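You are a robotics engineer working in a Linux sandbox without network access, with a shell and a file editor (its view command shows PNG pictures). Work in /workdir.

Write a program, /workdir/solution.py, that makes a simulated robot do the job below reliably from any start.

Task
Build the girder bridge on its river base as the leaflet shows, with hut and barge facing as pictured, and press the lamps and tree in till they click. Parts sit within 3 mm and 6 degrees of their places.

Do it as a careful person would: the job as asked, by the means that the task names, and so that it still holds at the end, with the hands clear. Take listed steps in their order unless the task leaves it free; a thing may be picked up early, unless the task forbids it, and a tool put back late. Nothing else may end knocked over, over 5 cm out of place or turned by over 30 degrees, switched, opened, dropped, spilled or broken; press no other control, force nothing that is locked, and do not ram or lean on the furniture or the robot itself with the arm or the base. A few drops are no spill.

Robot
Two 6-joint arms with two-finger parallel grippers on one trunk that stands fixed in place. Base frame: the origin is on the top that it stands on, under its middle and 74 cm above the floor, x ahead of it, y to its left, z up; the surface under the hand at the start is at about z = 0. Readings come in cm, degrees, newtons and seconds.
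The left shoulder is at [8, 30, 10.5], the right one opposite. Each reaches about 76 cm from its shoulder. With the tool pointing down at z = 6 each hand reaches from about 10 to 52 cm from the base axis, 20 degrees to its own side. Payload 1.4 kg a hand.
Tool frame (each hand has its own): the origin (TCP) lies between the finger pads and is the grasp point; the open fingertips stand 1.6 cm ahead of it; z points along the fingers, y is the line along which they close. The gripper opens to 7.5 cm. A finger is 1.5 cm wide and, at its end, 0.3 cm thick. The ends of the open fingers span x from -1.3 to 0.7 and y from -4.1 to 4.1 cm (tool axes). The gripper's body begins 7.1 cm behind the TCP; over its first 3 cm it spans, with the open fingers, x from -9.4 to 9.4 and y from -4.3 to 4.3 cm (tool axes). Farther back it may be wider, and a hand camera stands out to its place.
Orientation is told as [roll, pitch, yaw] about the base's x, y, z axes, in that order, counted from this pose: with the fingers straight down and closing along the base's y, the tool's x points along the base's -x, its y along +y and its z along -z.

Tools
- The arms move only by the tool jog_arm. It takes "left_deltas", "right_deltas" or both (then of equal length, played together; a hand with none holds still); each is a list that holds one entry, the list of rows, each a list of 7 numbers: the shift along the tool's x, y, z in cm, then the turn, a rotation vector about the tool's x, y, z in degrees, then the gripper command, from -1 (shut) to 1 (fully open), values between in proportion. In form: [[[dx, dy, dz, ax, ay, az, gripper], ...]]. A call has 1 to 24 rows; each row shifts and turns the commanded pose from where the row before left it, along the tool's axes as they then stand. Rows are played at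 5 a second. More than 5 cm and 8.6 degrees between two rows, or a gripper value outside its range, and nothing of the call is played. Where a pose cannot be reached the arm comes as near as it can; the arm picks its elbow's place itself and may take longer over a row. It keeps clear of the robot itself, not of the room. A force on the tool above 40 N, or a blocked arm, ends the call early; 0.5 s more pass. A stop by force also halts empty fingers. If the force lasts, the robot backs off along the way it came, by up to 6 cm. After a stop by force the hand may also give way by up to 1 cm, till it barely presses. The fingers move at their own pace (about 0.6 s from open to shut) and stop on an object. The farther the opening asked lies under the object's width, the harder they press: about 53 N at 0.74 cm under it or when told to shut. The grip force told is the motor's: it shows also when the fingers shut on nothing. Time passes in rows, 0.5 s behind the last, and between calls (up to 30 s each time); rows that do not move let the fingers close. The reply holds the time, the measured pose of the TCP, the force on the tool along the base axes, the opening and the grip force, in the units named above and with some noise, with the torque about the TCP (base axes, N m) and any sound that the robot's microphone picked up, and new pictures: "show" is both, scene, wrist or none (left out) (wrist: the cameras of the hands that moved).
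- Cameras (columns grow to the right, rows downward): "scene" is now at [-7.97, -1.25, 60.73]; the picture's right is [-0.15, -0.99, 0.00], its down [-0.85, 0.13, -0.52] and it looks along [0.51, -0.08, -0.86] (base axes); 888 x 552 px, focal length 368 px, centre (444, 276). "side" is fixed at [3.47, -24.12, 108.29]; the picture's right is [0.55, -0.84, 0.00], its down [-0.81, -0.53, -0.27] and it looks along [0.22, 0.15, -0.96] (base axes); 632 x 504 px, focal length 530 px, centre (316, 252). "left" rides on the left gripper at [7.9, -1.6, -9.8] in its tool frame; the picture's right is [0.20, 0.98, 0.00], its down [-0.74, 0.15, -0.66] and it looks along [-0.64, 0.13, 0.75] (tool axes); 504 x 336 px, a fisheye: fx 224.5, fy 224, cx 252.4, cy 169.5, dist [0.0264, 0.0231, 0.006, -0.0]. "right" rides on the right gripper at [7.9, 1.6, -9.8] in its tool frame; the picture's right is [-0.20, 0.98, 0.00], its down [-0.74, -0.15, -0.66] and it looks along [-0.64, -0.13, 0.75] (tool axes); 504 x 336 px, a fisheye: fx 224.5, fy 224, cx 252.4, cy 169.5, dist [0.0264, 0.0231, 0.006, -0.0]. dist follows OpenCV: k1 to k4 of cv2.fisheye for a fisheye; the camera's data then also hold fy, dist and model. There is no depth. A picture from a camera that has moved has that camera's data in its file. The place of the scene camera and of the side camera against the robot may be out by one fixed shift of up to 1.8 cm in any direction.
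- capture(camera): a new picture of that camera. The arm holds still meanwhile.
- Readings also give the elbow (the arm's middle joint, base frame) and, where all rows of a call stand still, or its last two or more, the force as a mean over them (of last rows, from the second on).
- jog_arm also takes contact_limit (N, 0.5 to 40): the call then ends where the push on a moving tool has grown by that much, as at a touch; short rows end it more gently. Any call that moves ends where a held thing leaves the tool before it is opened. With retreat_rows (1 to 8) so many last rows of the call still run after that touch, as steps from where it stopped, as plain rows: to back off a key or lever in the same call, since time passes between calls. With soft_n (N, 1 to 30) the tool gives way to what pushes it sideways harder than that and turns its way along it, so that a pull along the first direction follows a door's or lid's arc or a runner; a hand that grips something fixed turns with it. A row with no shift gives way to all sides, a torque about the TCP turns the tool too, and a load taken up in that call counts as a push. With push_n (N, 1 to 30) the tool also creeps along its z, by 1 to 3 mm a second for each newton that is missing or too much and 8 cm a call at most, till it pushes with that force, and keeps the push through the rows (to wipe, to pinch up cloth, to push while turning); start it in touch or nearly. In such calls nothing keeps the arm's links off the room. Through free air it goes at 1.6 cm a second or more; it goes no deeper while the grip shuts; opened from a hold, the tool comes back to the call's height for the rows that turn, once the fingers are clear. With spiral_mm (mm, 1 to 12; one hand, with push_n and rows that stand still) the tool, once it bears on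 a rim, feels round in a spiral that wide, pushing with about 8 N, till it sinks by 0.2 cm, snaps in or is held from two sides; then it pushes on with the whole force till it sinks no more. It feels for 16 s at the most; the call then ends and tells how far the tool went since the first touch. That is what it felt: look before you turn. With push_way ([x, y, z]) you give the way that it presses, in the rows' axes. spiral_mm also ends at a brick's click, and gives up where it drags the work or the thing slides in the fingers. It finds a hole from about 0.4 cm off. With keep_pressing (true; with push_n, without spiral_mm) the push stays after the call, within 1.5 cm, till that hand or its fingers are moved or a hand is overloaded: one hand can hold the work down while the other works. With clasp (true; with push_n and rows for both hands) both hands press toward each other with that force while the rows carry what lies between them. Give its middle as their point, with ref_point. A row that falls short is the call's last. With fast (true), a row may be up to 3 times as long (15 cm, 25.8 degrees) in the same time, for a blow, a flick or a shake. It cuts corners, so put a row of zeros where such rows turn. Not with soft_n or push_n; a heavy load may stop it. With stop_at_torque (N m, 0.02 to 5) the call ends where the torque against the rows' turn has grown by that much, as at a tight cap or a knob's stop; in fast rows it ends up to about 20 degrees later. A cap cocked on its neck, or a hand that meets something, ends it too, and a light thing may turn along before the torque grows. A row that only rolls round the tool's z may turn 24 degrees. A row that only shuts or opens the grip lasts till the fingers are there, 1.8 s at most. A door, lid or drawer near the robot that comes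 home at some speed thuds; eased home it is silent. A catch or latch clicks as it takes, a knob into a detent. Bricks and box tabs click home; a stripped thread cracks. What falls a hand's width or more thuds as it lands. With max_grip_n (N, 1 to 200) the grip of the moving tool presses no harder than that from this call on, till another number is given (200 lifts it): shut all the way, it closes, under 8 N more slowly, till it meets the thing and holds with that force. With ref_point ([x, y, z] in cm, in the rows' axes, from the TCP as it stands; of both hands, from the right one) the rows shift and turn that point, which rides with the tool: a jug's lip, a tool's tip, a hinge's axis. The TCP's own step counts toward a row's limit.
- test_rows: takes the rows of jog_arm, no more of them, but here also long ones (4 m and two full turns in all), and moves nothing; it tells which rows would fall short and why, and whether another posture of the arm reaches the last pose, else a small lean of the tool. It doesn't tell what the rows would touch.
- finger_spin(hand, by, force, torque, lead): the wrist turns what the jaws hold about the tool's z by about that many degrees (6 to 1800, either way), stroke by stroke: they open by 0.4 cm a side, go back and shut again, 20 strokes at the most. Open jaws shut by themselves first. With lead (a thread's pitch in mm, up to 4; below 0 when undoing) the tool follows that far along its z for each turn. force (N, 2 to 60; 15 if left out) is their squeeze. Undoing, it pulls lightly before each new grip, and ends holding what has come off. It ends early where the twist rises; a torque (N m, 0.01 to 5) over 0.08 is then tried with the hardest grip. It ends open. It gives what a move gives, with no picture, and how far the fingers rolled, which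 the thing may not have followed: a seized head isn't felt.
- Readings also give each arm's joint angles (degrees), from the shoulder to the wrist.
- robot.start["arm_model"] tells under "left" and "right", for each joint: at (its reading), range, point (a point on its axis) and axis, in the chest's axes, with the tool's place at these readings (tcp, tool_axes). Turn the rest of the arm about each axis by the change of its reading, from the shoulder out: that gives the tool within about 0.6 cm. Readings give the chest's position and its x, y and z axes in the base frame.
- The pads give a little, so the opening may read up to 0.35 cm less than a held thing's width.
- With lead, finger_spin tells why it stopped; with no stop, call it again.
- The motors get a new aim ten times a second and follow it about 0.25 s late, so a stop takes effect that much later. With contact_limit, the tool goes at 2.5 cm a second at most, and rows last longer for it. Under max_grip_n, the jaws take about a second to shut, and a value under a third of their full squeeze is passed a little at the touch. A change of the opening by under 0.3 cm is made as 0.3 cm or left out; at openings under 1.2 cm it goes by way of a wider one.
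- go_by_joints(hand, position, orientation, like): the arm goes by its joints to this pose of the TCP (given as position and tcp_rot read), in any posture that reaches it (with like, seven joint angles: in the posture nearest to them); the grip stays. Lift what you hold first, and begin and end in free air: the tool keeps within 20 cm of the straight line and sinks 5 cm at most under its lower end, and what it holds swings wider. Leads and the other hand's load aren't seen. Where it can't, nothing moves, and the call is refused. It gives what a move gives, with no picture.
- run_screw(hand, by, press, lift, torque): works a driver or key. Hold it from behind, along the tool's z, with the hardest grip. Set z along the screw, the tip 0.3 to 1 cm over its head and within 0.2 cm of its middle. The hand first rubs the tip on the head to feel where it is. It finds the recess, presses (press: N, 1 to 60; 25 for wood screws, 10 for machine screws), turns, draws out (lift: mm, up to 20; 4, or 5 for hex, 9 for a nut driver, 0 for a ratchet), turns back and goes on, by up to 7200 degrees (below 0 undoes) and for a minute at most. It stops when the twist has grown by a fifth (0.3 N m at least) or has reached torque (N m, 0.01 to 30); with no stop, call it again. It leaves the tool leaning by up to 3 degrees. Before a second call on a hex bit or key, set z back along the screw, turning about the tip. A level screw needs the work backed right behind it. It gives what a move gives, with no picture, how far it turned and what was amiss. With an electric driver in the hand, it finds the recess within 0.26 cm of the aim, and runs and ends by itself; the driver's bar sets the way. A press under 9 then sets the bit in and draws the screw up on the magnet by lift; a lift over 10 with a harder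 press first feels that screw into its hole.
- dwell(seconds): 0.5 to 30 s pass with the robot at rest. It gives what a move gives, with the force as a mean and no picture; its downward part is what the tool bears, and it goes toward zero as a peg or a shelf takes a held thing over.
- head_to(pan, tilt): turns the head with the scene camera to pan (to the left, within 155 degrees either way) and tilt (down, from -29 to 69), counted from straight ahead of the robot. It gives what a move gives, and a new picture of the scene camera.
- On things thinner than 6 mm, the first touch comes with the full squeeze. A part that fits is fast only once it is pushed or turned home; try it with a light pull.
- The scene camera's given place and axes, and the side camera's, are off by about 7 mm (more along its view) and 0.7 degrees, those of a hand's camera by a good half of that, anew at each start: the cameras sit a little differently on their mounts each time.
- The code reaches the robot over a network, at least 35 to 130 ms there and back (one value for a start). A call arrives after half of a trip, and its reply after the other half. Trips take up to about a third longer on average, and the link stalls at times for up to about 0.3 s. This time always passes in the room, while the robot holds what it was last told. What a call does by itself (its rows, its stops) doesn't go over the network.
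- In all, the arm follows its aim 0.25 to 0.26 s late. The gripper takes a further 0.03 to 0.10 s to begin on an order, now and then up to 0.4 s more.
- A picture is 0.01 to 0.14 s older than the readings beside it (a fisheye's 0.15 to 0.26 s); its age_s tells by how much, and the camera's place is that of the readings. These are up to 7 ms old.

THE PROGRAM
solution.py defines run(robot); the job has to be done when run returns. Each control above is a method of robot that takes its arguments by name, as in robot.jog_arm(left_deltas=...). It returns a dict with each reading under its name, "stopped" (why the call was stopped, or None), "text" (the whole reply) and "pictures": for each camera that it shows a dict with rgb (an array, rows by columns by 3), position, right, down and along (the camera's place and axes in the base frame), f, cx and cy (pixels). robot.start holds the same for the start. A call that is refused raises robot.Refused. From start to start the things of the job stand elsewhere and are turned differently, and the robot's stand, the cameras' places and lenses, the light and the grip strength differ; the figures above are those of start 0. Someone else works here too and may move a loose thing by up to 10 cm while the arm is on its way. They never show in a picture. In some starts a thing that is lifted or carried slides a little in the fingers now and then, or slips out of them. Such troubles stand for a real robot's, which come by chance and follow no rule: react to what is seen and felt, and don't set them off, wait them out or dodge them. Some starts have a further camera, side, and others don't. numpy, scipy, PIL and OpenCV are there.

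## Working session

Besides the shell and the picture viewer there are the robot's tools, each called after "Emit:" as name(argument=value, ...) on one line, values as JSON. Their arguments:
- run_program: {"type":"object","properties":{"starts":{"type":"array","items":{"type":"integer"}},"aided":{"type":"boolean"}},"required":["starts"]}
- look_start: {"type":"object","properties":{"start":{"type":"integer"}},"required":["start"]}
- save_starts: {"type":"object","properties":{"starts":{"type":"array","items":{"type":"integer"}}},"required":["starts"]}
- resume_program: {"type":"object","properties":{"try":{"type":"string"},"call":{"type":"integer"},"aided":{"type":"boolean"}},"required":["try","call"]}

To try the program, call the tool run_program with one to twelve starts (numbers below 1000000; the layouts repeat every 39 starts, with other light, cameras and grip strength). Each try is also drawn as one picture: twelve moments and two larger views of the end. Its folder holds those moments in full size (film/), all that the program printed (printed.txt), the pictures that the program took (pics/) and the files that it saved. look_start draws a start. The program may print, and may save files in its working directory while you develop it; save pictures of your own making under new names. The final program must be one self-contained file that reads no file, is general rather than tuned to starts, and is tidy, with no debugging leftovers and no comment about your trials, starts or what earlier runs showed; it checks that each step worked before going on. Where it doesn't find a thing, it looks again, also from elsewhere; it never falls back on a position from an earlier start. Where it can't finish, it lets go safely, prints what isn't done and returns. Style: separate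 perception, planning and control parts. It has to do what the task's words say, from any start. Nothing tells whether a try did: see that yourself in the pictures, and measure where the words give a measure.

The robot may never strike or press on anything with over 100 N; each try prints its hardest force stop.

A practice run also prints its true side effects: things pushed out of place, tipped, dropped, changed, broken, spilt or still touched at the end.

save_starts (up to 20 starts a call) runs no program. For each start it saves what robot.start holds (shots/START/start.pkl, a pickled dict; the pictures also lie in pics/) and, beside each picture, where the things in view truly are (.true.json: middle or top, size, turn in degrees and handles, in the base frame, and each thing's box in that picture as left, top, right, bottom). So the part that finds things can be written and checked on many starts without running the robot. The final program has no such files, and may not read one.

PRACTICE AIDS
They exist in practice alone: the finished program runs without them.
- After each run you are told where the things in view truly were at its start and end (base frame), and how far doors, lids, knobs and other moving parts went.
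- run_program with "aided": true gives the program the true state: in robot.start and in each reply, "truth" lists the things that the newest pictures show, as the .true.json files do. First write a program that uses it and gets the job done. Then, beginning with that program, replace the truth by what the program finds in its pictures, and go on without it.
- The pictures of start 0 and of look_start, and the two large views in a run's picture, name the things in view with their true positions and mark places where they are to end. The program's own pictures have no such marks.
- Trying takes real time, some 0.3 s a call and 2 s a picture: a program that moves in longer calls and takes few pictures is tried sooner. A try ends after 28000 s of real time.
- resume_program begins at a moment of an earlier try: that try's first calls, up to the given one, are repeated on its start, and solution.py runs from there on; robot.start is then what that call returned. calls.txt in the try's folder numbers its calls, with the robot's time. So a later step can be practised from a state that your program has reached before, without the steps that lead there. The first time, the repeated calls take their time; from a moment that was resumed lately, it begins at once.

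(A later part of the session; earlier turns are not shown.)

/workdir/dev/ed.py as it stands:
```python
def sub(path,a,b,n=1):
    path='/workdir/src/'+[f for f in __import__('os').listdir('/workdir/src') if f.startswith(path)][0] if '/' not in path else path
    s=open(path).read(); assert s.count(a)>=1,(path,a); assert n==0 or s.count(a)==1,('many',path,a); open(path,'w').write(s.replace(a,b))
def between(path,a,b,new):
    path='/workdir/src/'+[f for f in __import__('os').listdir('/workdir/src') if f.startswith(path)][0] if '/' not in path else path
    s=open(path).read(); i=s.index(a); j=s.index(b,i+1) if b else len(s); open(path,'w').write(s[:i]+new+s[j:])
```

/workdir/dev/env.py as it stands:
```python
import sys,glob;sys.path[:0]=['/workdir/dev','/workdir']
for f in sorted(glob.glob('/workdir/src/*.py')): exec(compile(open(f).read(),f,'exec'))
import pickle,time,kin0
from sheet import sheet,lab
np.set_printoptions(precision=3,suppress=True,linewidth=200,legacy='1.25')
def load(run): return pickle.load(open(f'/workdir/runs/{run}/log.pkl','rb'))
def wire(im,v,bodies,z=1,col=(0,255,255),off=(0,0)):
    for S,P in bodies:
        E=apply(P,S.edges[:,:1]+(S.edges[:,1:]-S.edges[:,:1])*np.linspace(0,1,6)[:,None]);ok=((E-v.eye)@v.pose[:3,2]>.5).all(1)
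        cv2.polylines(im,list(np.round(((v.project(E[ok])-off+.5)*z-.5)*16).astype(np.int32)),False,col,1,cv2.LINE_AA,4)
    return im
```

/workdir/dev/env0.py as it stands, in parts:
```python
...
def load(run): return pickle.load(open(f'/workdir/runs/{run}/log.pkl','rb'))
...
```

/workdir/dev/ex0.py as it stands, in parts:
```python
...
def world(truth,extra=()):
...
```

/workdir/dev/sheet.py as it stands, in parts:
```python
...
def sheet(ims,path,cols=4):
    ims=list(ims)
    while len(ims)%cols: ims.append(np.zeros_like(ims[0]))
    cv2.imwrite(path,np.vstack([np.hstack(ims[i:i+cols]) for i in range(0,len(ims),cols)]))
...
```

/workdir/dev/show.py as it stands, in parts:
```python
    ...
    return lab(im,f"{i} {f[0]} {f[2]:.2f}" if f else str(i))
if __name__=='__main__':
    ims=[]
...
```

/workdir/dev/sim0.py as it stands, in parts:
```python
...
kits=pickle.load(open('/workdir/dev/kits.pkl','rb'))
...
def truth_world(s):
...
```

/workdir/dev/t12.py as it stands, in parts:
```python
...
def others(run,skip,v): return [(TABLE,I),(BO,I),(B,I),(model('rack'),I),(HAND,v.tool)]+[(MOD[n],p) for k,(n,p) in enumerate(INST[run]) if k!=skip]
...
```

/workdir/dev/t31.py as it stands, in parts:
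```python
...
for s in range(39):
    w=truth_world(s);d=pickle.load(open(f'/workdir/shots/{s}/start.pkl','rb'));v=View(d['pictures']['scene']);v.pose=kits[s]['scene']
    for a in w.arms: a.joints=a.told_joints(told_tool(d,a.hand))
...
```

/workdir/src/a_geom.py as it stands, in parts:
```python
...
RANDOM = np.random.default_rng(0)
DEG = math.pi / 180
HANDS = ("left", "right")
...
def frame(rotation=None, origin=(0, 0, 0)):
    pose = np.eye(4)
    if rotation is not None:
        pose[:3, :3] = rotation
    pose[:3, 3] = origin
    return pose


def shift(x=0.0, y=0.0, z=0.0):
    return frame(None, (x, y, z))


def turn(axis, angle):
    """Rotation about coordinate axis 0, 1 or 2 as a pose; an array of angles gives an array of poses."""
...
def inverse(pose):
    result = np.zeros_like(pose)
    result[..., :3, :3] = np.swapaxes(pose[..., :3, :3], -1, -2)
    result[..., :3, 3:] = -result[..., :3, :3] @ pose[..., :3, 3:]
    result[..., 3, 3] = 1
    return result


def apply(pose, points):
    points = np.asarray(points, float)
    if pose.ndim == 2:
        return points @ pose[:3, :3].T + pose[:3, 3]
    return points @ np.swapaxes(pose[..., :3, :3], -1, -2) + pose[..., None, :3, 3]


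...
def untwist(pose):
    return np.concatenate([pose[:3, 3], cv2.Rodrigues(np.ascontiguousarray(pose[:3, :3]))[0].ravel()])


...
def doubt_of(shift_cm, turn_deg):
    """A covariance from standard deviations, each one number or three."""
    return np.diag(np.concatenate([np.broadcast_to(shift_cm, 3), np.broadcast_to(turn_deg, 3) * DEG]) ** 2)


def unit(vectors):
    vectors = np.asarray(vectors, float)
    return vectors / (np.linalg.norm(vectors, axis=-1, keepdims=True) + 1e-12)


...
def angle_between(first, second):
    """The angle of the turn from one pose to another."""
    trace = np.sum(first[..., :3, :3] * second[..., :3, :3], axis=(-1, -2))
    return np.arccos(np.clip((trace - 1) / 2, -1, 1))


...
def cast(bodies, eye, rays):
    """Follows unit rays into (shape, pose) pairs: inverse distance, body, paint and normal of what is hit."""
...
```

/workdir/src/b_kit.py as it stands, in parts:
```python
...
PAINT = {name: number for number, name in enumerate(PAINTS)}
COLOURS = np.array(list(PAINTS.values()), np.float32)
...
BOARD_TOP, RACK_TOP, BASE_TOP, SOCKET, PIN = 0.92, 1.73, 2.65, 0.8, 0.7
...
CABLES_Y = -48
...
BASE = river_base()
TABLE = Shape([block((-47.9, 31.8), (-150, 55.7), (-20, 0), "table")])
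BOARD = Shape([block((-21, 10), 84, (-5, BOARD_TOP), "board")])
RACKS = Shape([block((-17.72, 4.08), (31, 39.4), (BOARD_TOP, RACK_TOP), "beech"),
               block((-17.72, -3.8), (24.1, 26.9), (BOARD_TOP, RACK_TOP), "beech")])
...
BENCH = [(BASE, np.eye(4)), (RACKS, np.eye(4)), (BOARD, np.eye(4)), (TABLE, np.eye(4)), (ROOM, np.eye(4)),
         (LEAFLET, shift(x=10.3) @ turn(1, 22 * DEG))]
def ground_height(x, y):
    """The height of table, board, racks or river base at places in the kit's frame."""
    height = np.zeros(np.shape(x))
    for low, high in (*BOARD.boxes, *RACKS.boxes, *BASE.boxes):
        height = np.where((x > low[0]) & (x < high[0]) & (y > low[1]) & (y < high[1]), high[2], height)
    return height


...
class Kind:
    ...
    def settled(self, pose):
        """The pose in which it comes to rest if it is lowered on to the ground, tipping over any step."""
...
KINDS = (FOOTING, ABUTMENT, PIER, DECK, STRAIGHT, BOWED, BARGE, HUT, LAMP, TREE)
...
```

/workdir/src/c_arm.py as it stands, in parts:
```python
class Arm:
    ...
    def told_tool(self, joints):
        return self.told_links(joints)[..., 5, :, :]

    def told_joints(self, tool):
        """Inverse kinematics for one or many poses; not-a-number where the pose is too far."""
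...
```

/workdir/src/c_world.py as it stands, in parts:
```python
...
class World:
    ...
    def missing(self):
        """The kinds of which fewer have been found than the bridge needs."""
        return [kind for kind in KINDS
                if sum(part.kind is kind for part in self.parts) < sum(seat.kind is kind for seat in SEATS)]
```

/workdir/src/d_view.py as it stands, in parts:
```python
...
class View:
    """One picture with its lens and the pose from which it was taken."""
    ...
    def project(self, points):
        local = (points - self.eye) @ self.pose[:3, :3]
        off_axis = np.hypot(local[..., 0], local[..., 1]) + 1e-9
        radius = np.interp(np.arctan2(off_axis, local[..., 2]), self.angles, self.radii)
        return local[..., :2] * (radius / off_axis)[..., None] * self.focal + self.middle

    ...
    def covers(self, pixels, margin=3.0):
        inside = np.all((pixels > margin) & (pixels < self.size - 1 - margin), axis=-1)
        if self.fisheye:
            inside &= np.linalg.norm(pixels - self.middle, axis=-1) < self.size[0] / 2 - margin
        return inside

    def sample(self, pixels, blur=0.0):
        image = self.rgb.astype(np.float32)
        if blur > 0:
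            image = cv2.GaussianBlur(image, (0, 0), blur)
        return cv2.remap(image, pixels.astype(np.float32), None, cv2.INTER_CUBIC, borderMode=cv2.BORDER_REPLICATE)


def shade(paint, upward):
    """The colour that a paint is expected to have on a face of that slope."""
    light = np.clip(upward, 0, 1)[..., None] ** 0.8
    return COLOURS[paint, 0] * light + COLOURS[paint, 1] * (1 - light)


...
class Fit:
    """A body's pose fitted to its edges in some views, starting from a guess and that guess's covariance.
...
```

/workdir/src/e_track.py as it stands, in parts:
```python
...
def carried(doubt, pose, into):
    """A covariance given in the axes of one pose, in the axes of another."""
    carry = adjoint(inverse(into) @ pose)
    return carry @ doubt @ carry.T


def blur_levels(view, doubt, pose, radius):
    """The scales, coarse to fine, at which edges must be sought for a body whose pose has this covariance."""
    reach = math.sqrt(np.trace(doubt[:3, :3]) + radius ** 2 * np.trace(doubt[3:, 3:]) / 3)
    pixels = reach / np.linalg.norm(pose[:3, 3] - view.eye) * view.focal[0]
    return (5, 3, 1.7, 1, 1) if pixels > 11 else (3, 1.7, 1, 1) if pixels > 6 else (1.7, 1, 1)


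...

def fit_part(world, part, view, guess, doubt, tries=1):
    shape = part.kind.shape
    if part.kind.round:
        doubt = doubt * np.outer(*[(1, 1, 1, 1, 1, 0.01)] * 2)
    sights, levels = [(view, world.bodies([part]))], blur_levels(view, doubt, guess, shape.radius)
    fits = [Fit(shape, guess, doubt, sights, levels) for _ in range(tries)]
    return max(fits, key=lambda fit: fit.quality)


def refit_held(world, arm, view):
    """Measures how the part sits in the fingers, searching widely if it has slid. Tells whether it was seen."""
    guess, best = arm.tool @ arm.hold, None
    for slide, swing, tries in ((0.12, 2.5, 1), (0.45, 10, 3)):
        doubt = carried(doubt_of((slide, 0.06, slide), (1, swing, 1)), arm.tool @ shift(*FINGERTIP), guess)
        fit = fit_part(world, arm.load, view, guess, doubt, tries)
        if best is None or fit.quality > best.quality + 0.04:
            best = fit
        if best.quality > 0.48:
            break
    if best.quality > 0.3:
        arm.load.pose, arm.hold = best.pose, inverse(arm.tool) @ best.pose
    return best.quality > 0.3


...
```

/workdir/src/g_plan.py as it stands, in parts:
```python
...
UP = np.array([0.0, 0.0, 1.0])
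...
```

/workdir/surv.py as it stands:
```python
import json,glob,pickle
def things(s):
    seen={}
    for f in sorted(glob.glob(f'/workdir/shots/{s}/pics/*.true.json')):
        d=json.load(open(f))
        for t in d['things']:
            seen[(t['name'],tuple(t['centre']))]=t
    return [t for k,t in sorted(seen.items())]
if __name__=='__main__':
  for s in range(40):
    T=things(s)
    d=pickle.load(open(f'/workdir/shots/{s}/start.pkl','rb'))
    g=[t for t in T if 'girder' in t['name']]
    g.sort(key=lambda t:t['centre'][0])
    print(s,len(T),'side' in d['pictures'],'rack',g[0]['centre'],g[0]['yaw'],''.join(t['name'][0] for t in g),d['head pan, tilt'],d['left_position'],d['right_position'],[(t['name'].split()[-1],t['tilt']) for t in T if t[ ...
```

View /workdir/v/a.png

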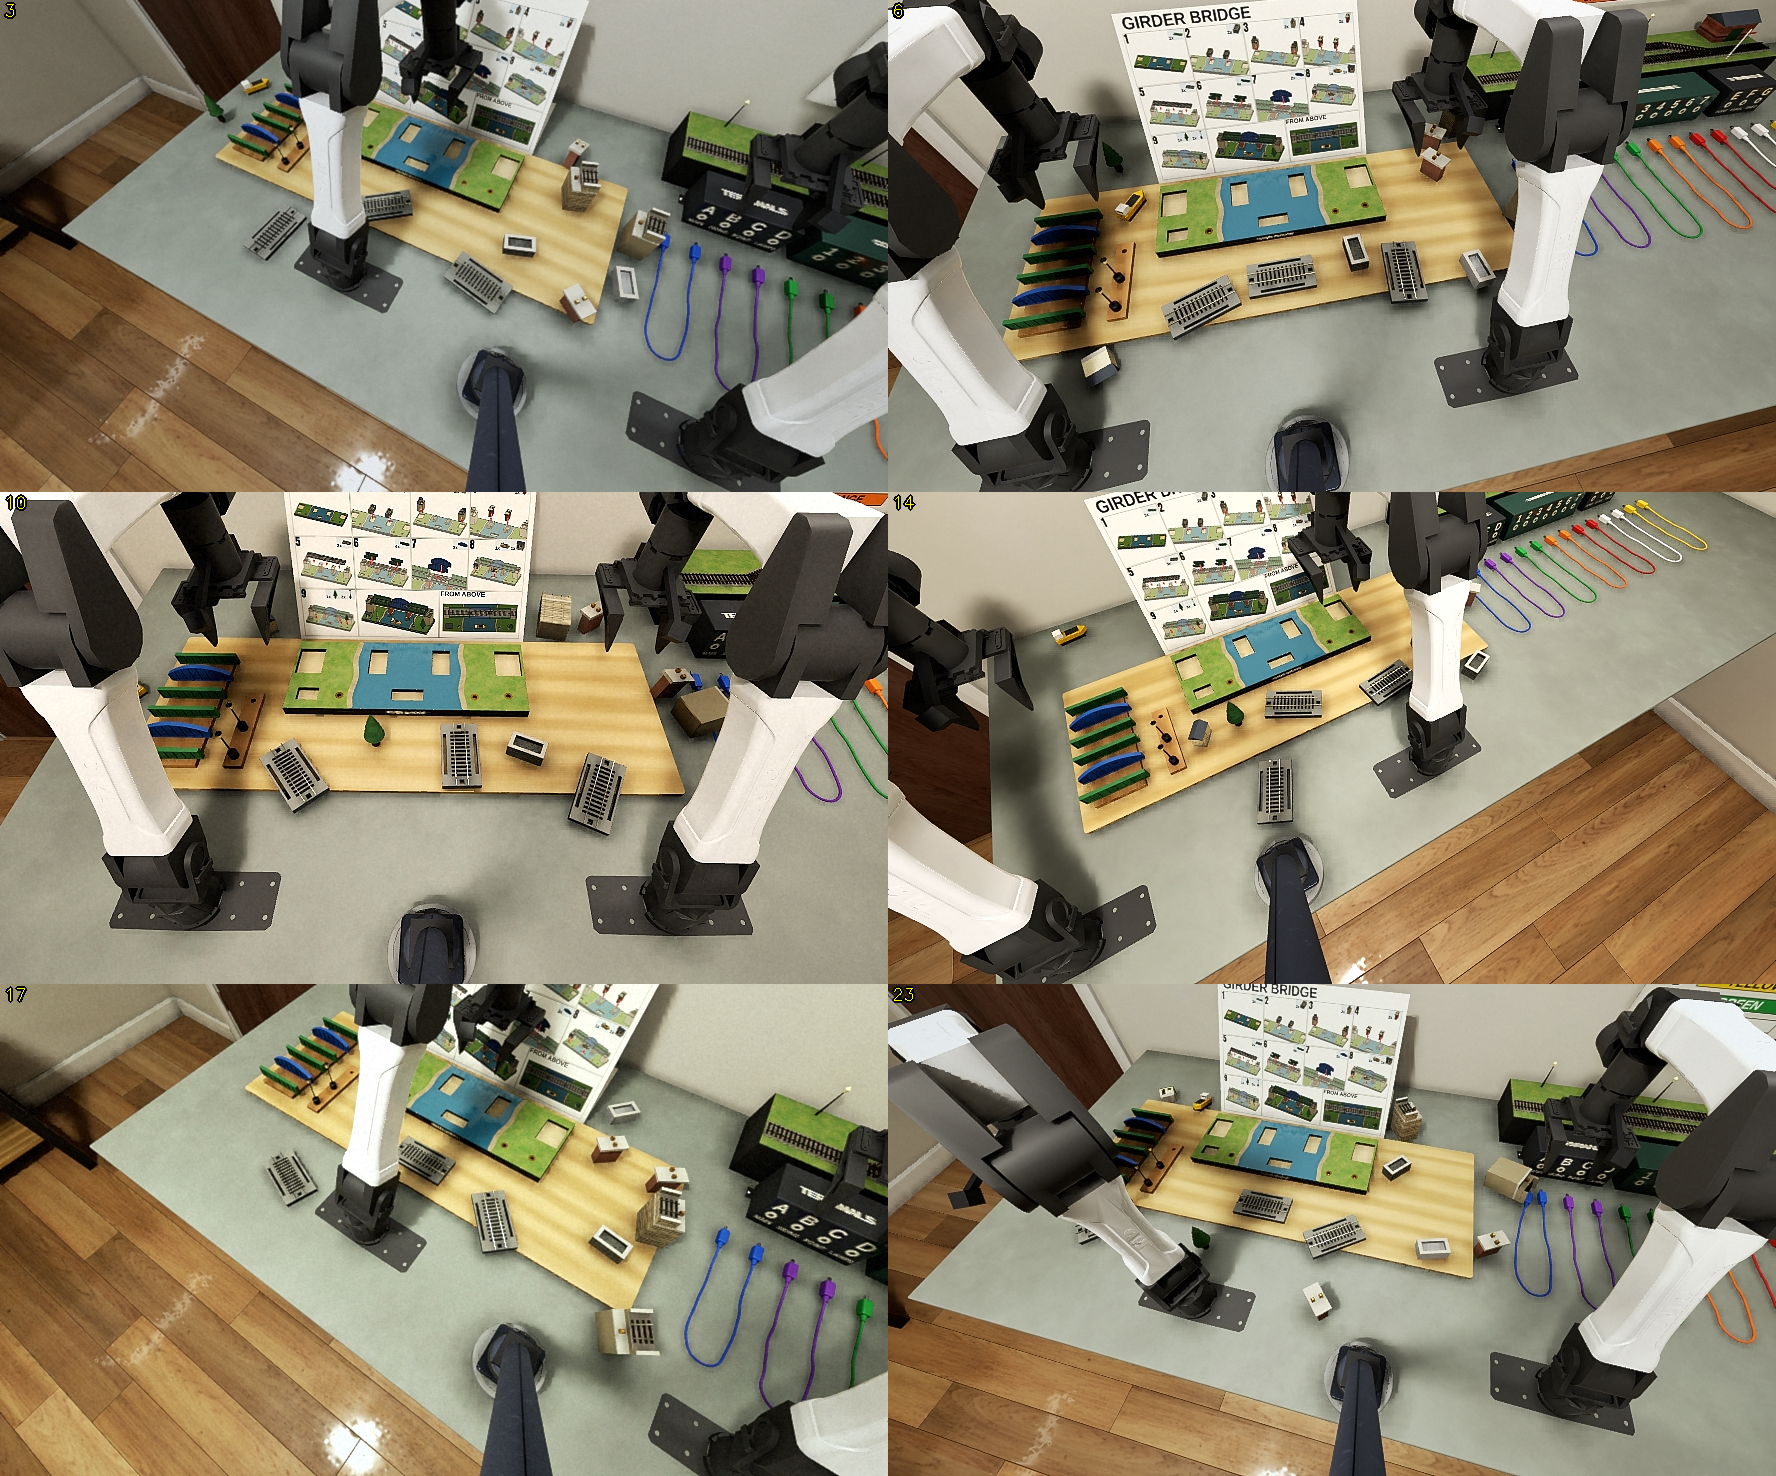

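```bash
cd /workdir/dev && python - <<'E'
from ed import *
between('b_','PAINTS = dict(','PAINT = {','''PAINTS = dict(
    motley=((190, 183, 170), (170, 163, 150)), table=((168, 160, 142), (60, 60, 55)),
    board=((220, 180, 110), (74, 50, 20)), beech=((170, 112, 58), (58, 27, 5)),
    grass=((140, 155, 64), (40, 55, 20)), water=((70, 125, 145), (30, 50, 60)),
    plywood=((212, 182, 132), (70, 60, 40)), black=((32, 27, 22), (11, 8, 4)),
    ring=((150, 110, 30), (100, 70, 15)), brass=((215, 165, 65), (115, 70, 12)),
    concrete=((214, 198, 176), (118, 104, 82)), granite=((112, 103, 88), (66, 57, 44)),
    stone=((190, 164, 120), (95, 75, 45)), ballast=((120, 104, 84), (60, 55, 45)),
    sleeper=((52, 38, 28), (16, 10, 6)), rail=((200, 190, 165), (70, 55, 35)),
    brick=((178, 114, 84), (70, 36, 22)), steel=((155, 143, 126), (20, 16, 8)),
    green=((58, 108, 54), (8, 30, 8)), blue=((48, 90, 162), (5, 16, 44)),
    slate=((78, 79, 83), (22, 20, 16)), planks=((222, 200, 155), (128, 104, 66)),
    yellow=((225, 175, 35), (140, 85, 8)), white=((235, 225, 210), (140, 130, 115)),
    fir=((75, 125, 60), (14, 36, 12)), bark=((90, 50, 30), (35, 15, 8)),
    glass=((200, 180, 110), (140, 114, 60)), finger=((56, 52, 48), (28, 24, 19)))
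''')
E
cat > ../src/f_find.py <<'E'
def tones(rgb):
    """Colours as lightness and two tints, on a scale on which brighter or tinted light is a mere offset."""
    return (np.log(np.maximum(rgb, 0) + 40) @ (View.OPPONENT.T * (1, 1.6, 1.6))).astype(np.float32)


def sharpened(image):
    """Takes most of the slow changes of lightness out of a picture in tones, as these may be shadows."""
    return image - cv2.GaussianBlur(image, (0, 0), 2.0, borderType=cv2.BORDER_CONSTANT) * np.float32([0.7, 0, 0])


def grid(rows, columns, depth):
    return np.stack(np.broadcast_arrays(rows[:, None], columns, depth), axis=-1).astype(float)


def find_kit(view):
    """The kit's rough pose in the frame of the view's pose, from the colours of river, banks and board; or None."""
    plan, above = grid(np.arange(-20, 10), np.arange(-30, 31), BASE_TOP), 900 * UP
    _, _, paint, normal = cast(BENCH[:3], above, unit(plan - above).reshape(-1, 3))
    wanted = tones(shade(paint, normal[:, 2])).reshape(plan.shape) * np.float32([0.2, 1, 1])
    ground, matches = grid(np.arange(-30, 110), np.arange(-110, 111), BASE_TOP), []
    for yaw in np.arange(-60, 61, 2) * DEG:
        seen = tones(view.sample(view.project(apply(turn(2, yaw), ground)), 1.0)) * np.float32([0.2, 1, 1])
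        _, score, _, (column, row) = cv2.minMaxLoc(cv2.matchTemplate(seen, wanted, cv2.TM_CCOEFF_NORMED))
        matches.append((score, turn(2, yaw) @ shift(*ground[row, column] - plan[0, 0])))
    score, pose = max(matches, key=lambda match: match[0])
    return pose if score > 0.5 else None


class Patch:
    """How a picture differs from the bare bench, on the rays through a grid of points.

    Only rays that end on plainly coloured ground count; weight is zero for the others.
    """

    SCALE, PLAY = 3.5, 10

    def __init__(self, world, view, points, without=()):
        self.view, self.points = view, points
        bodies, pixels = world.bodies(without), view.project(points)
        nearness, owner, paint, normal = cast(bodies, view.eye, unit(points - view.eye).reshape(-1, 3))
        ground = np.array([shape in (TABLE, BOARD, BASE, RACKS) for shape, _ in bodies] + [False])[owner]
        paint = np.where(ground & (normal[:, 2] > 0.9), paint, 0).reshape(points.shape[:2]).astype(np.uint8)
        even = cv2.morphologyEx(paint, cv2.MORPH_GRADIENT, np.ones((3, 3))) == 0
        self.weight = (even & (paint > 0) & view.covers(pixels)).astype(np.float32)
        self.nearness = nearness.reshape(paint.shape)
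        spacing = np.median(np.linalg.norm(np.diff(pixels, axis=1), axis=2))
        excess = tones(view.sample(pixels, 0.35 * spacing))
        for number in np.unique(paint[self.weight > 0]):
            nominal = tones(COLOURS[number, 0])
            excess[paint == number] -= np.median([*excess[(paint == number) & (self.weight > 0)], *[nominal] * 9], axis=0)
        self.excess = sharpened(excess * self.weight[..., None]) * self.weight[..., None]
        self.ground = COLOURS[np.where(paint > 0, paint, PAINT["table"]), 0]

    @classmethod
    def around(cls, world, view, spot, without=()):
        steps = np.arange(-36, 37) / cls.SCALE
        return cls(world, view, apply(facing(view.eye, spot), grid(steps, steps, 0)), without)

    def likeness(self, kind, pose):
        """How well a part in this pose accounts for what the patch shows."""
        colour, cover = portrait(kind, pose, self.view.eye, self.points)
        wanted, outline = pattern(colour, cover, self.ground)
        return resemblance(np.sum(wanted * self.excess), np.sum(wanted ** 2, axis=2).ravel() @ self.weight.ravel(),
                           np.sum(self.excess ** 2, axis=2).ravel() @ outline.ravel())

    def guesses(self, kind):
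        """The likeliest poses of a kind of part near the middle of the patch, each with its likeness."""
        middle, eye = len(self.points) // 2, self.view.eye
        sight = self.points[middle, middle] - eye
        elevation = round(math.asin(-unit(sight)[2]) / DEG / 8) * 8 * DEG
        ground = tuple(np.median(self.ground[middle - 8:middle + 9, middle - 8:middle + 9], axis=(0, 1)))
        poses, wanted, outlines = gallery(kind, elevation, 25 if np.linalg.norm(sight) < 42 else 75, ground)
        size = wanted.shape[1]
        crop = (slice(middle - size // 2 - self.PLAY, middle + size // 2 + self.PLAY + 1),) * 2

        def overlaps(image, patterns):
            return np.array([cv2.matchTemplate(image[crop], one, cv2.TM_CCORR) for one in patterns.astype(np.float32)])

        scores = resemblance(overlaps(self.excess, wanted), overlaps(self.weight, np.sum(wanted ** 2, axis=3)),
                             overlaps(np.sum(self.excess ** 2, axis=2), outlines))
        for number in np.argsort(-scores.max(axis=(1, 2))):
            row, column = np.array(np.unravel_index(scores[number].argmax(), scores.shape[1:])) + middle - self.PLAY
            yield scores[number].max(), turn(2, math.atan2(sight[1], sight[0])) @ poses[number], self.points[row, column]


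def facing(eye, spot):
    """A frame at the spot that looks away from the eye, with x down and y level."""
    sight = unit(spot - eye)
    return shift(*spot) @ turn(2, math.atan2(sight[1], sight[0])) @ turn(1, math.acos(sight[2]))


def portrait(kind, pose, eye, points):
    """A part's colour, times the share of each pixel that it covers, and that share."""
    fine = cv2.resize(points, None, fx=2, fy=2)
    _, owner, paint, normal = cast([(kind.shape, pose)], eye, unit(fine - eye).reshape(-1, 3))
    image = np.column_stack([shade(paint, normal[:, 2]), np.ones(len(paint))]) * (owner == 0)[:, None]
    image = cv2.resize(image.reshape(*fine.shape[:2], 4).astype(np.float32), points.shape[1::-1])
    image = cv2.GaussianBlur(image, (3, 3), 0.5)
    return image[..., :3], image[..., 3]


def pattern(colour, cover, ground):
    """What a portrait would add to a patch with this ground, and the region in which that is judged."""
    wanted = sharpened(tones(colour + (1 - cover[..., None]) * ground) - tones(np.asarray(ground)))
    return wanted, cv2.dilate(cover, np.ones((5, 5)))


def resemblance(product, wanted, seen):
    """A correlation that counts for less where there is little to be seen."""
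    return product / np.sqrt((np.maximum(wanted, 0) + 4) * (np.maximum(seen, 0) + 4))


@functools.lru_cache(40)
def gallery(kind, elevation, distance, ground):
    """Patterns of a kind of part in all its resting poses, seen along x from above."""
    half = int(kind.shape.radius * Patch.SCALE) + 3
    steps, eye = np.arange(-half, half + 1) / Patch.SCALE, apply(turn(1, elevation), (-distance, 0, 0))
    points, poses = apply(facing(eye, np.zeros(3)), grid(steps, steps, 0)), []
    for rest in kind.rests:
        turns = len(kind.symmetries) if abs(rest[2, 2]) > 0.99 else 1
        poses += list(turn(2, np.arange(0, 360 / turns, 15) * DEG) @ frame(rest[:3, :3]) @ shift(*-kind.shape.centre))
    wanted, outlines = zip(*(pattern(*portrait(kind, pose, eye, points), ground) for pose in poses))
    return poses, np.array(wanted, np.float16), np.array(outlines, np.float16)


def landed(kind, pose, eye, point):
    """The resting pose of a part that is turned like this and whose centre lies on the ray through a point."""
    for height in (BASE_TOP, BOARD_TOP, 0):
        rise = height + apply(pose, kind.shape.centre)[2] - apply(pose, kind.shape.points)[:, 2].min()
        centre = eye + (point - eye) * (rise - eye[2]) / (point[2] - eye[2])
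        if ground_height(*centre[:2]) >= height:
            break
    pose = kind.settled(shift(*centre - apply(pose, kind.shape.centre)) @ pose)
    centre = apply(pose, kind.shape.centre)
    return shift(*eye + (point - eye) * (centre[2] - eye[2]) / (point[2] - eye[2]) - centre) @ pose


def odd_spots(world, view):
    """Places, the most striking first, where the picture shows something that is not known."""
    rows, columns = np.arange(TABLE.low[0], 26, 0.4), np.arange(CABLES_Y - 10, TABLE.high[1], 0.4)
    patch = Patch(world, view, grid(rows, columns, 1.5))
    strength = cv2.GaussianBlur(np.minimum(np.linalg.norm(patch.excess, axis=2), 0.4) ** 2, (0, 0), 4.5)
    peaks = (strength == cv2.dilate(strength, np.ones((11, 11)))) & (strength > 0.008)
    return patch.points[peaks][np.argsort(-strength[peaks])]


E
sed -i '/^UP = /d' ../src/g_plan.py; sed -i 's/^DEG = math.pi \/ 180/&\nUP = np.array([0.0, 0.0, 1.0])/' ../src/a_geom.py
cat > t33.py <<'E'
from sim0 import *
def scene(s):
    w=truth_world(s);d=pickle.load(open(f'/workdir/shots/{s}/start.pkl','rb'));v=View(d['pictures']['scene'])
    for a in w.arms: a.joints=a.told_joints(told_tool(d,a.hand))
    T=w.parts;w.parts=T[-8:];return w,v,T[:-8]
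if __name__=='__main__':
  print([(k.name,len(k.rests)) for k in KINDS]);ims=[]
  for s in map(int,sys.argv[1:]):
    w,v,T=scene(s);t=time.time();K=find_kit(v);print(untwist(inverse(kits[s]['K'])@K),time.time()-t);v.pose=kits[s]['scene']
    t=time.time();S=odd_spots(w,v);print(len(S),time.time()-t);im=cv2.resize(v.rgb[:,:,::-1],None,fx=2,fy=2)
    for p in S:
        P=Patch.around(w,v,p);G=sorted(((*next(P.guesses(k)),k) for k in KINDS),key=lambda g:-g[0]);g=G[0]
        if g[0]>.4: wire(im,v,[(g[3].shape,landed(g[3],g[1],v.eye,g[2]))],2)
        c=tuple(map(int,v.project(p)*2));cv2.circle(im,c,3,(0,0,255),-1)
        for col,th in(((0,0,0),3),((255,255,255),1)): cv2.putText(im,' '.join('%s%.0f'%(x[3].name[:2],x[0]*100) for x in G[:2]),(c[0]-30,c[1]+45),0,.5,col,th)
    print(time.time()-t);ims.append(im[100:1000])
  sheet(ims,'/workdir/v/a.png',1)
E
python t33.py 17 23
```

```text
[('footing', 4), ('abutment', 6), ('pier', 4), ('deck', 3), ('straight girder', 3), ('bowed girder', 2), ('barge', 5), ('hut', 7), ('lamp', 2), ('tree', 2)]
[2. 1. 0. 0. 0. 0.] 0.7739808559417725
29 0.047730445861816406
46.53916382789612
[2. 1. 0. 0. 0. 0.] 0.9270329475402832
31 0.07447981834411621
64.34009504318237
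```

View /workdir/v/a.png

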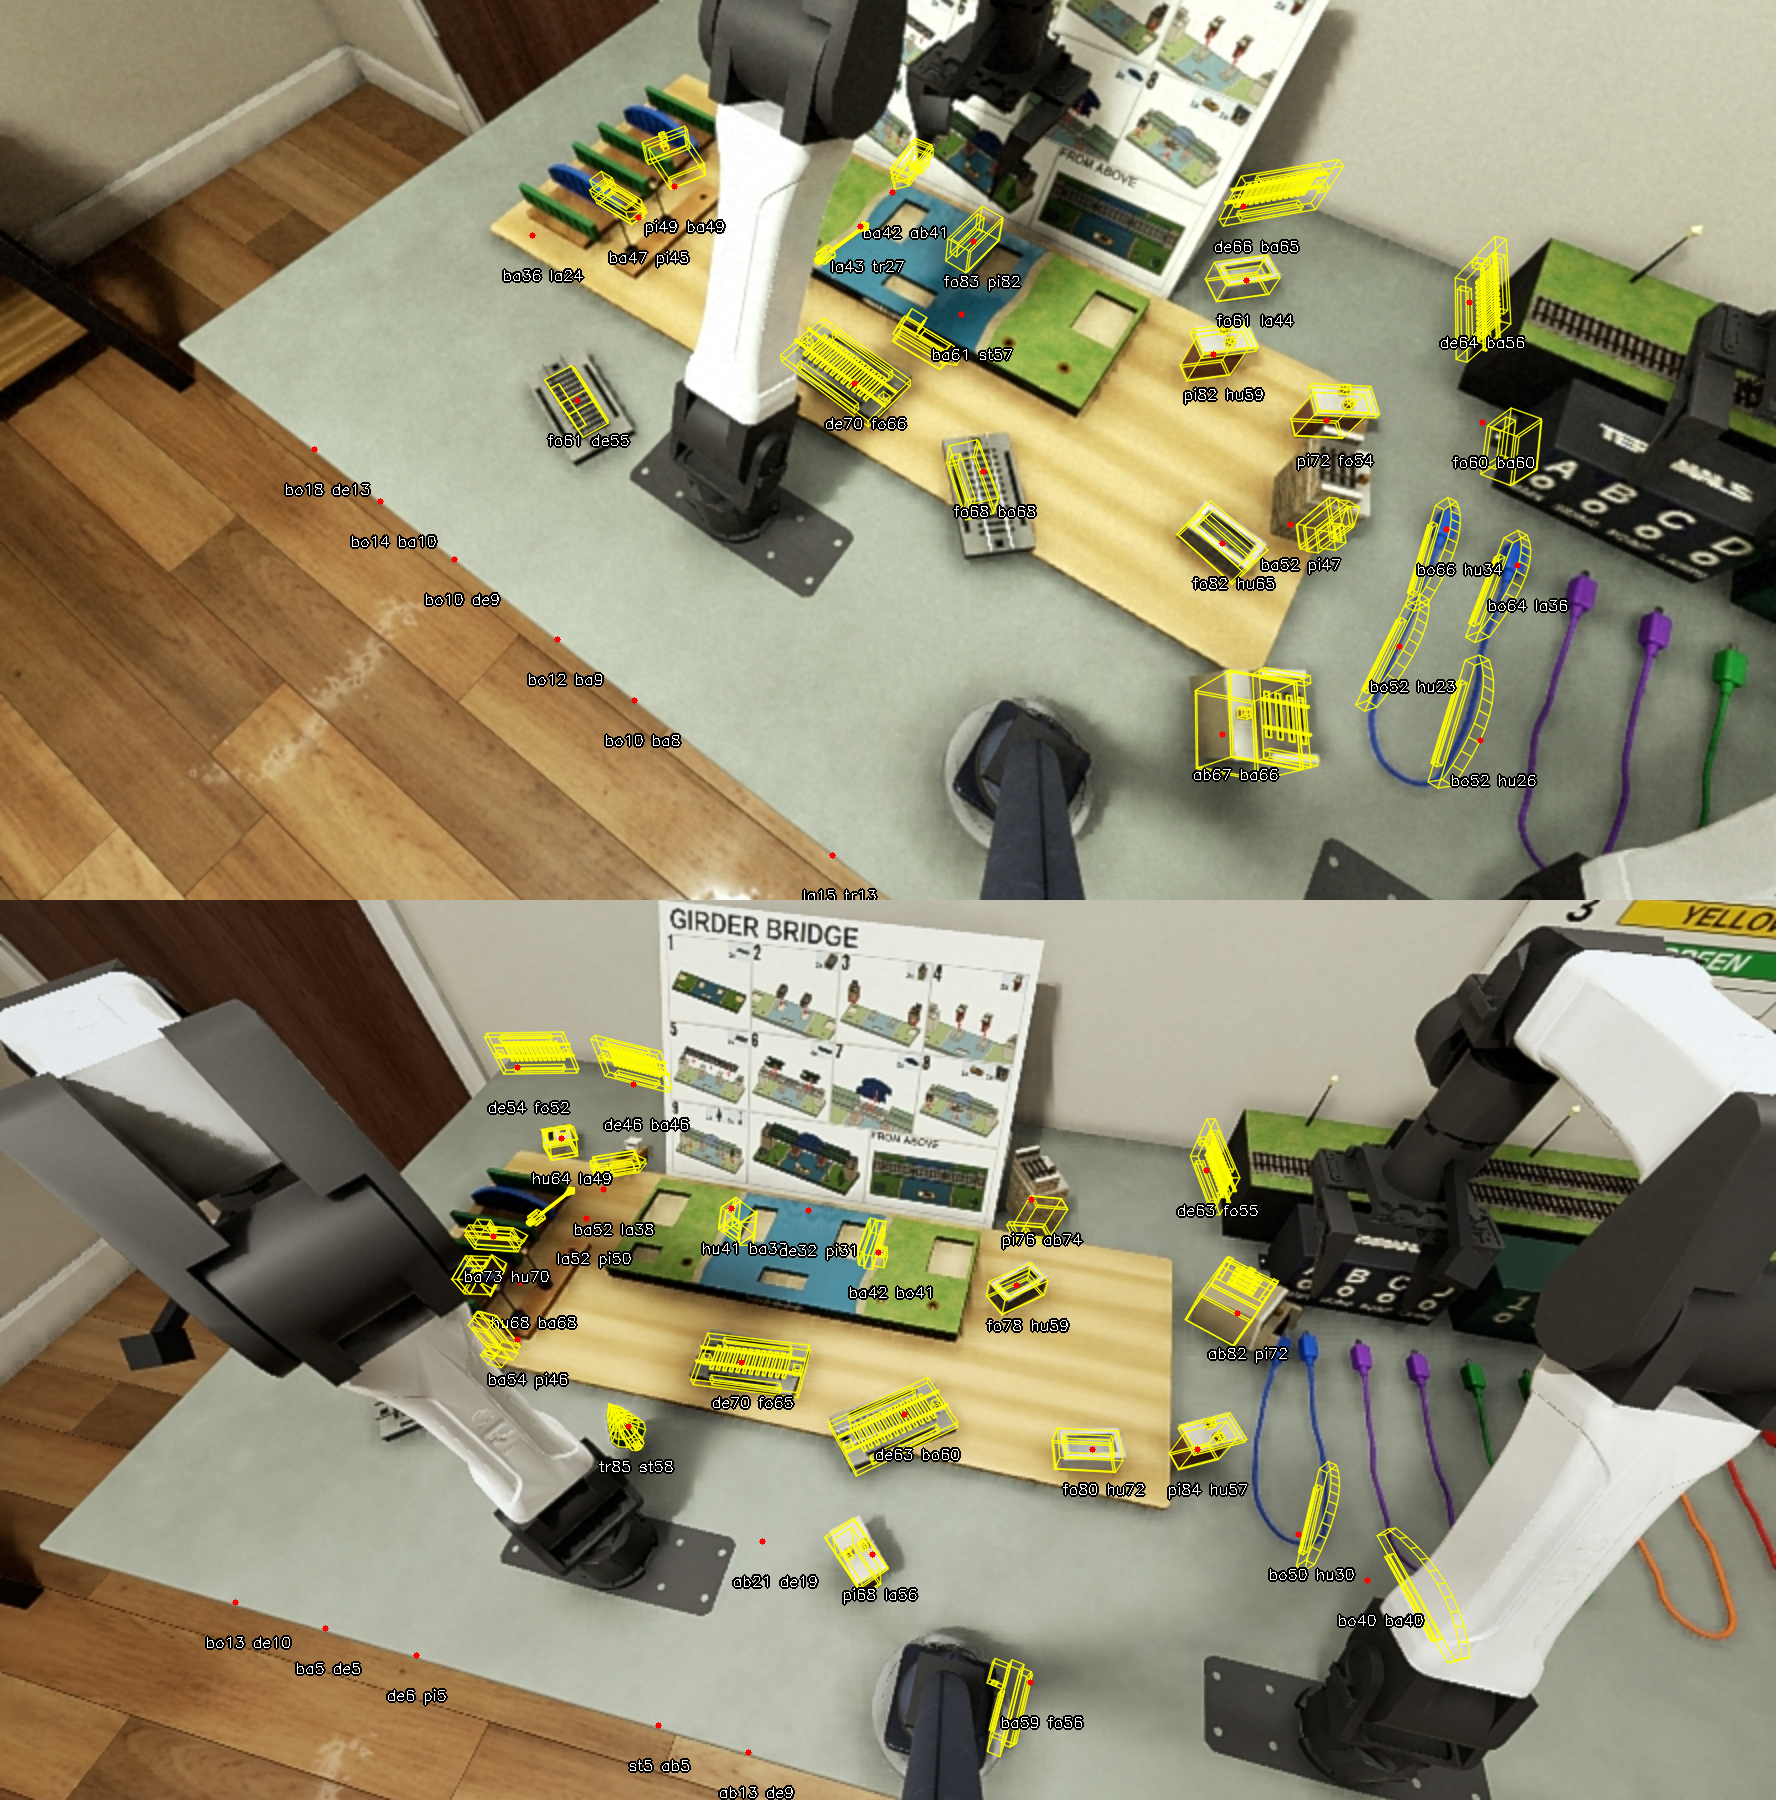

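```bash
cd /workdir/dev && python - <<'E'
from ed import *
between('f_','    def likeness(self','def facing','''    def likeness(self, kind, pose):
        """How much of what the patch shows a part in this pose accounts for, and how closely (up to 1)."""
        image = portrait(kind, pose, self.view.eye, self.points)
        wanted, outline = pattern(image, self.ground), cv2.dilate(image[..., 3], np.ones((7, 7)))
        size = math.sqrt(np.vdot(np.sum(wanted ** 2, axis=2), 0.6 * self.weight + 0.4) + 1)
        amount = np.vdot(wanted, self.excess) / size
        seen = np.vdot(np.sum(self.excess ** 2, axis=2), outline)
        return amount, amount / math.sqrt(max(seen, 0.3 * size ** 2))

    def guesses(self, kind, count=4):
        """The likeliest poses of a kind of part near the middle of the patch: score, kind, turn, point on the ray."""
        middle = len(self.points) // 2
        sight = self.points[middle, middle] - self.view.eye
        elevation = round(math.asin(-unit(sight)[2]) / DEG / 10) * 10 * DEG
        poses, images = gallery(kind, elevation, 27 if np.linalg.norm(sight) < 50 else 75)
        ground = self.ground[middle - 8:middle + 9, middle - 8:middle + 9].mean(axis=(0, 1))
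        wanted = unit([pattern(image.astype(np.float32), ground).ravel() for image in images]).astype(np.float32)
        crop = slice(middle - images.shape[1] // 2 - self.PLAY, middle + images.shape[1] // 2 + self.PLAY + 1)
        windows = np.lib.stride_tricks.sliding_window_view(self.excess[crop, crop], (*images.shape[1:3], 3))
        scores = wanted @ windows.reshape(-1, wanted.shape[1]).T
        rows, columns = np.array(np.unravel_index(scores.argmax(axis=1), windows.shape[:2])) + middle - self.PLAY
        return [(scores[n].max(), kind, turn(2, math.atan2(sight[1], sight[0])) @ poses[n], self.points[rows[n], columns[n]])
                for n in distinct(kind, poses, np.argsort(-scores.max(axis=1))[:30])[:count]]


def distinct(kind, poses, order):
    """Those of the numbered poses that are not turned much like one that comes before them."""
    kept = []
    for number in order:
        if all(angle_between(poses[number] @ kind.symmetries, poses[other]).min() > 25 * DEG for other in kept):
            kept.append(number)
    return kept


''')
between('f_','    image = cv2.GaussianBlur(image, (3, 3)','def landed','''    return cv2.GaussianBlur(image, (3, 3), 0.5)


def pattern(image, ground):
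    """What a portrait would add to a patch with this ground."""
    return sharpened(tones(image[..., :3] + (1 - image[..., 3:]) * ground) - tones(ground))


@functools.lru_cache(50)
def gallery(kind, elevation, distance):
    """Portraits of a kind of part in all its resting poses, seen along x from above."""
    half = int(kind.shape.radius * Patch.SCALE) + 3
    steps, eye = np.arange(-half, half + 1) / Patch.SCALE, apply(turn(1, elevation), (-distance, 0, 0))
    points, poses = apply(facing(eye, np.zeros(3)), grid(steps, steps, 0)), []
    for rest in kind.rests:
        turns = len(kind.symmetries) if abs(rest[2, 2]) > 0.99 else 1
        poses += list(turn(2, np.arange(0, 360 / turns, 15) * DEG) @ frame(rest[:3, :3]) @ shift(*-kind.shape.centre))
    return poses, np.array([portrait(kind, pose, eye, points) for pose in poses], np.float16)


''')
sub('f_',"(0, 0), 2.0, borderType=cv2.BORDER_CONSTANT) * np.float32([0.7, 0, 0])","(0, 0), 2.0, borderType=cv2.BORDER_CONSTANT) * np.float32([0.8, 0, 0])")
sub('f_',"        self.nearness = nearness.reshape(paint.shape)\n","");sub('f_',"nearness, owner, paint, normal = cast(bodies","_, owner, paint, normal = cast(bodies")
between('f_','def odd_spots',None,'''def odd_spots(world, view):
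    """Places, the most striking first, where the picture shows something that is not known."""
    rows, columns = np.arange(TABLE.low[0] + 2, 26, 0.4), np.arange(CABLES_Y - 10, TABLE.high[1], 0.4)
    patch = Patch(world, view, grid(rows, columns, 1.5))
    strength = cv2.GaussianBlur(np.minimum(np.linalg.norm(patch.excess, axis=2), 0.4) ** 2, (0, 0), 4.5)
    peaks = (strength == cv2.dilate(strength, np.ones((11, 11)))) & (strength > 0.012)
    return patch.points[peaks][np.argsort(-strength[peaks])]


class Sighting:
    """A guess at a resting part, fitted to a picture. trust is how true it looks, score how much it explains."""

    def __init__(self, patch, bodies, kind, guess):
        view = patch.view
        doubt = carried(doubt_of((0.35, 0.35, 0.15), (3.5, 3.5, 6)), shift(*apply(guess, kind.shape.centre)), guess)
        fit = fit_part(kind, guess, doubt, view, bodies, most=160)
        amount, likeness = patch.likeness(kind, fit.pose)
        self.kind, self.pose, self.quality, self.likeness = kind, fit.pose, fit.quality, likeness
        self.trust = math.sqrt(fit.quality * max(likeness, 0)) * min(fit.support / 30, 1)
        self.score = amount * self.trust


def identify(world, view, spot, kinds, without=()):
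    """Sightings of what may lie at a spot, the best first."""
    patch, bodies = Patch.around(world, view, spot, without), world.bodies(without)
    guesses = sorted((guess for kind in kinds for guess in patch.guesses(kind)), key=lambda guess: -guess[0])
    sightings = [Sighting(patch, bodies, kind, landed(kind, pose, view.eye, point))
                 for score, kind, pose, point in guesses[:7] if score > max(0.8 * guesses[0][0], 3)]
    return sorted(sightings, key=lambda sighting: -sighting.score)


''')
between('e_','def fit_part','def refit_held','''def fit_part(kind, guess, doubt, view, others, tries=1, most=420):
    if kind.round:
        doubt = doubt * np.outer(*[(1, 1, 1, 1, 1, 0.01)] * 2)
    levels = blur_levels(view, doubt, guess, kind.shape.radius)
    fits = [Fit(kind.shape, guess, doubt, [(view, others)], levels, most=most) for _ in range(tries)]
    return max(fits, key=lambda fit: fit.quality)


''')
E
cat > t33.py <<'E'
from sim0 import *
def scene(s):
    w=truth_world(s);d=pickle.load(open(f'/workdir/shots/{s}/start.pkl','rb'));v=View(d['pictures']['scene'])
    for a in w.arms: a.joints=a.told_joints(told_tool(d,a.hand))
    T=w.parts;w.parts=T[-8:];v.pose=kits[s]['scene'];return w,v,T[:-8]
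def detect(w,v,z=2,far=200):
    t=time.time();S=[p for p in odd_spots(w,v) if np.linalg.norm(p-v.eye)<far];im=cv2.resize(v.rgb[:,:,::-1],None,fx=z,fy=z)
    for p in S:
        G=identify(w,v,p,w.missing())
        c=tuple(map(int,v.project(p)*z));cv2.circle(im,c,3,(0,0,255),-1)
        if not G: continue
        g=G[0]
        if g.trust>.3: wire(im,v,[(g.kind.shape,g.pose)],z)
        for col,th in(((0,0,0),3),((255,255,255),1)): cv2.putText(im,'%s %.0f %.0f'%(g.kind.name[:2],g.quality*100,g.likeness*100),(c[0]-30,c[1]+45),0,.5,col,th)
    print(len(S),time.time()-t);return im
if __name__=='__main__':
  sheet([detect(*scene(s)[:2])[200:900,100:] for s in map(int,sys.argv[1:])],'/workdir/v/a.png',1)
E
python -m cProfile -s cumtime t33.py 17 23 | head -32 | cut -c1-130
```

```text
23 9.086161375045776
23 7.30136513710022
         3951799 function calls (3934229 primitive calls) in 17.236 seconds

   Ordered by: cumulative time

   ncalls  tottime  percall  cumtime  percall filename:lineno(function)
    426/1    0.004    0.000   17.237   17.237 {built-in method builtins.exec}
        1    0.000    0.000   17.237   17.237 t33.py:1(<module>)
        2    0.005    0.003   16.388    8.194 t33.py:6(detect)
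       46    0.003    0.000   16.186    0.352 f_find.py:158(identify)
     2222    0.006    0.000   12.246    0.006 {built-in method builtins.sorted}
     1334    0.005    0.000   12.240    0.009 f_find.py:161(<genexpr>)
      322    1.384    0.004   12.236    0.038 f_find.py:67(guesses)
     4043    0.416    0.000    5.402    0.001 f_find.py:98(portrait)
       42    0.017    0.000    5.191    0.124 f_find.py:112(gallery)
     4553    2.029    0.000    4.096    0.001 a_geom.py:211(cast)
       77    0.002    0.000    3.043    0.040 f_find.py:148(__init__)
    30483    0.957    0.000    3.031    0.000 f_find.py:107(pattern)
       77    0.001    0.000    2.654    0.034 e_track.py:66(fit_part)
       77    0.009    0.000    2.647    0.034 d_view.py:168(__init__)
      231    0.027    0.000    2.050    0.009 d_view.py:67(__init__)
       63    0.004    0.000    1.405    0.022 __init__.py:1(<module>)
      322    0.024    0.000    1.353    0.004 f_find.py:83(distinct)
     9643    0.017    0.000    1.326    0.000 {built-in method builtins.all}
    69243    0.171    0.000    1.311    0.000 f_find.py:87(<genexpr>)
     5285    0.314    0.000    1.196    0.000 a_geom.py:96(unit)
    35471    1.121    0.000    1.121    0.000 {GaussianBlur}
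    61155    1.001    0.000    1.084    0.000 f_find.py:1(tones)
    30531    0.342    0.000    1.014    0.000 f_find.py:6(sharpened)
     4274    0.933    0.000    1.013    0.000 d_view.py:55(shade)
   228185    1.006    0.000    1.006    0.000 {method 'reduce' of 'numpy.ufunc' objects}
```

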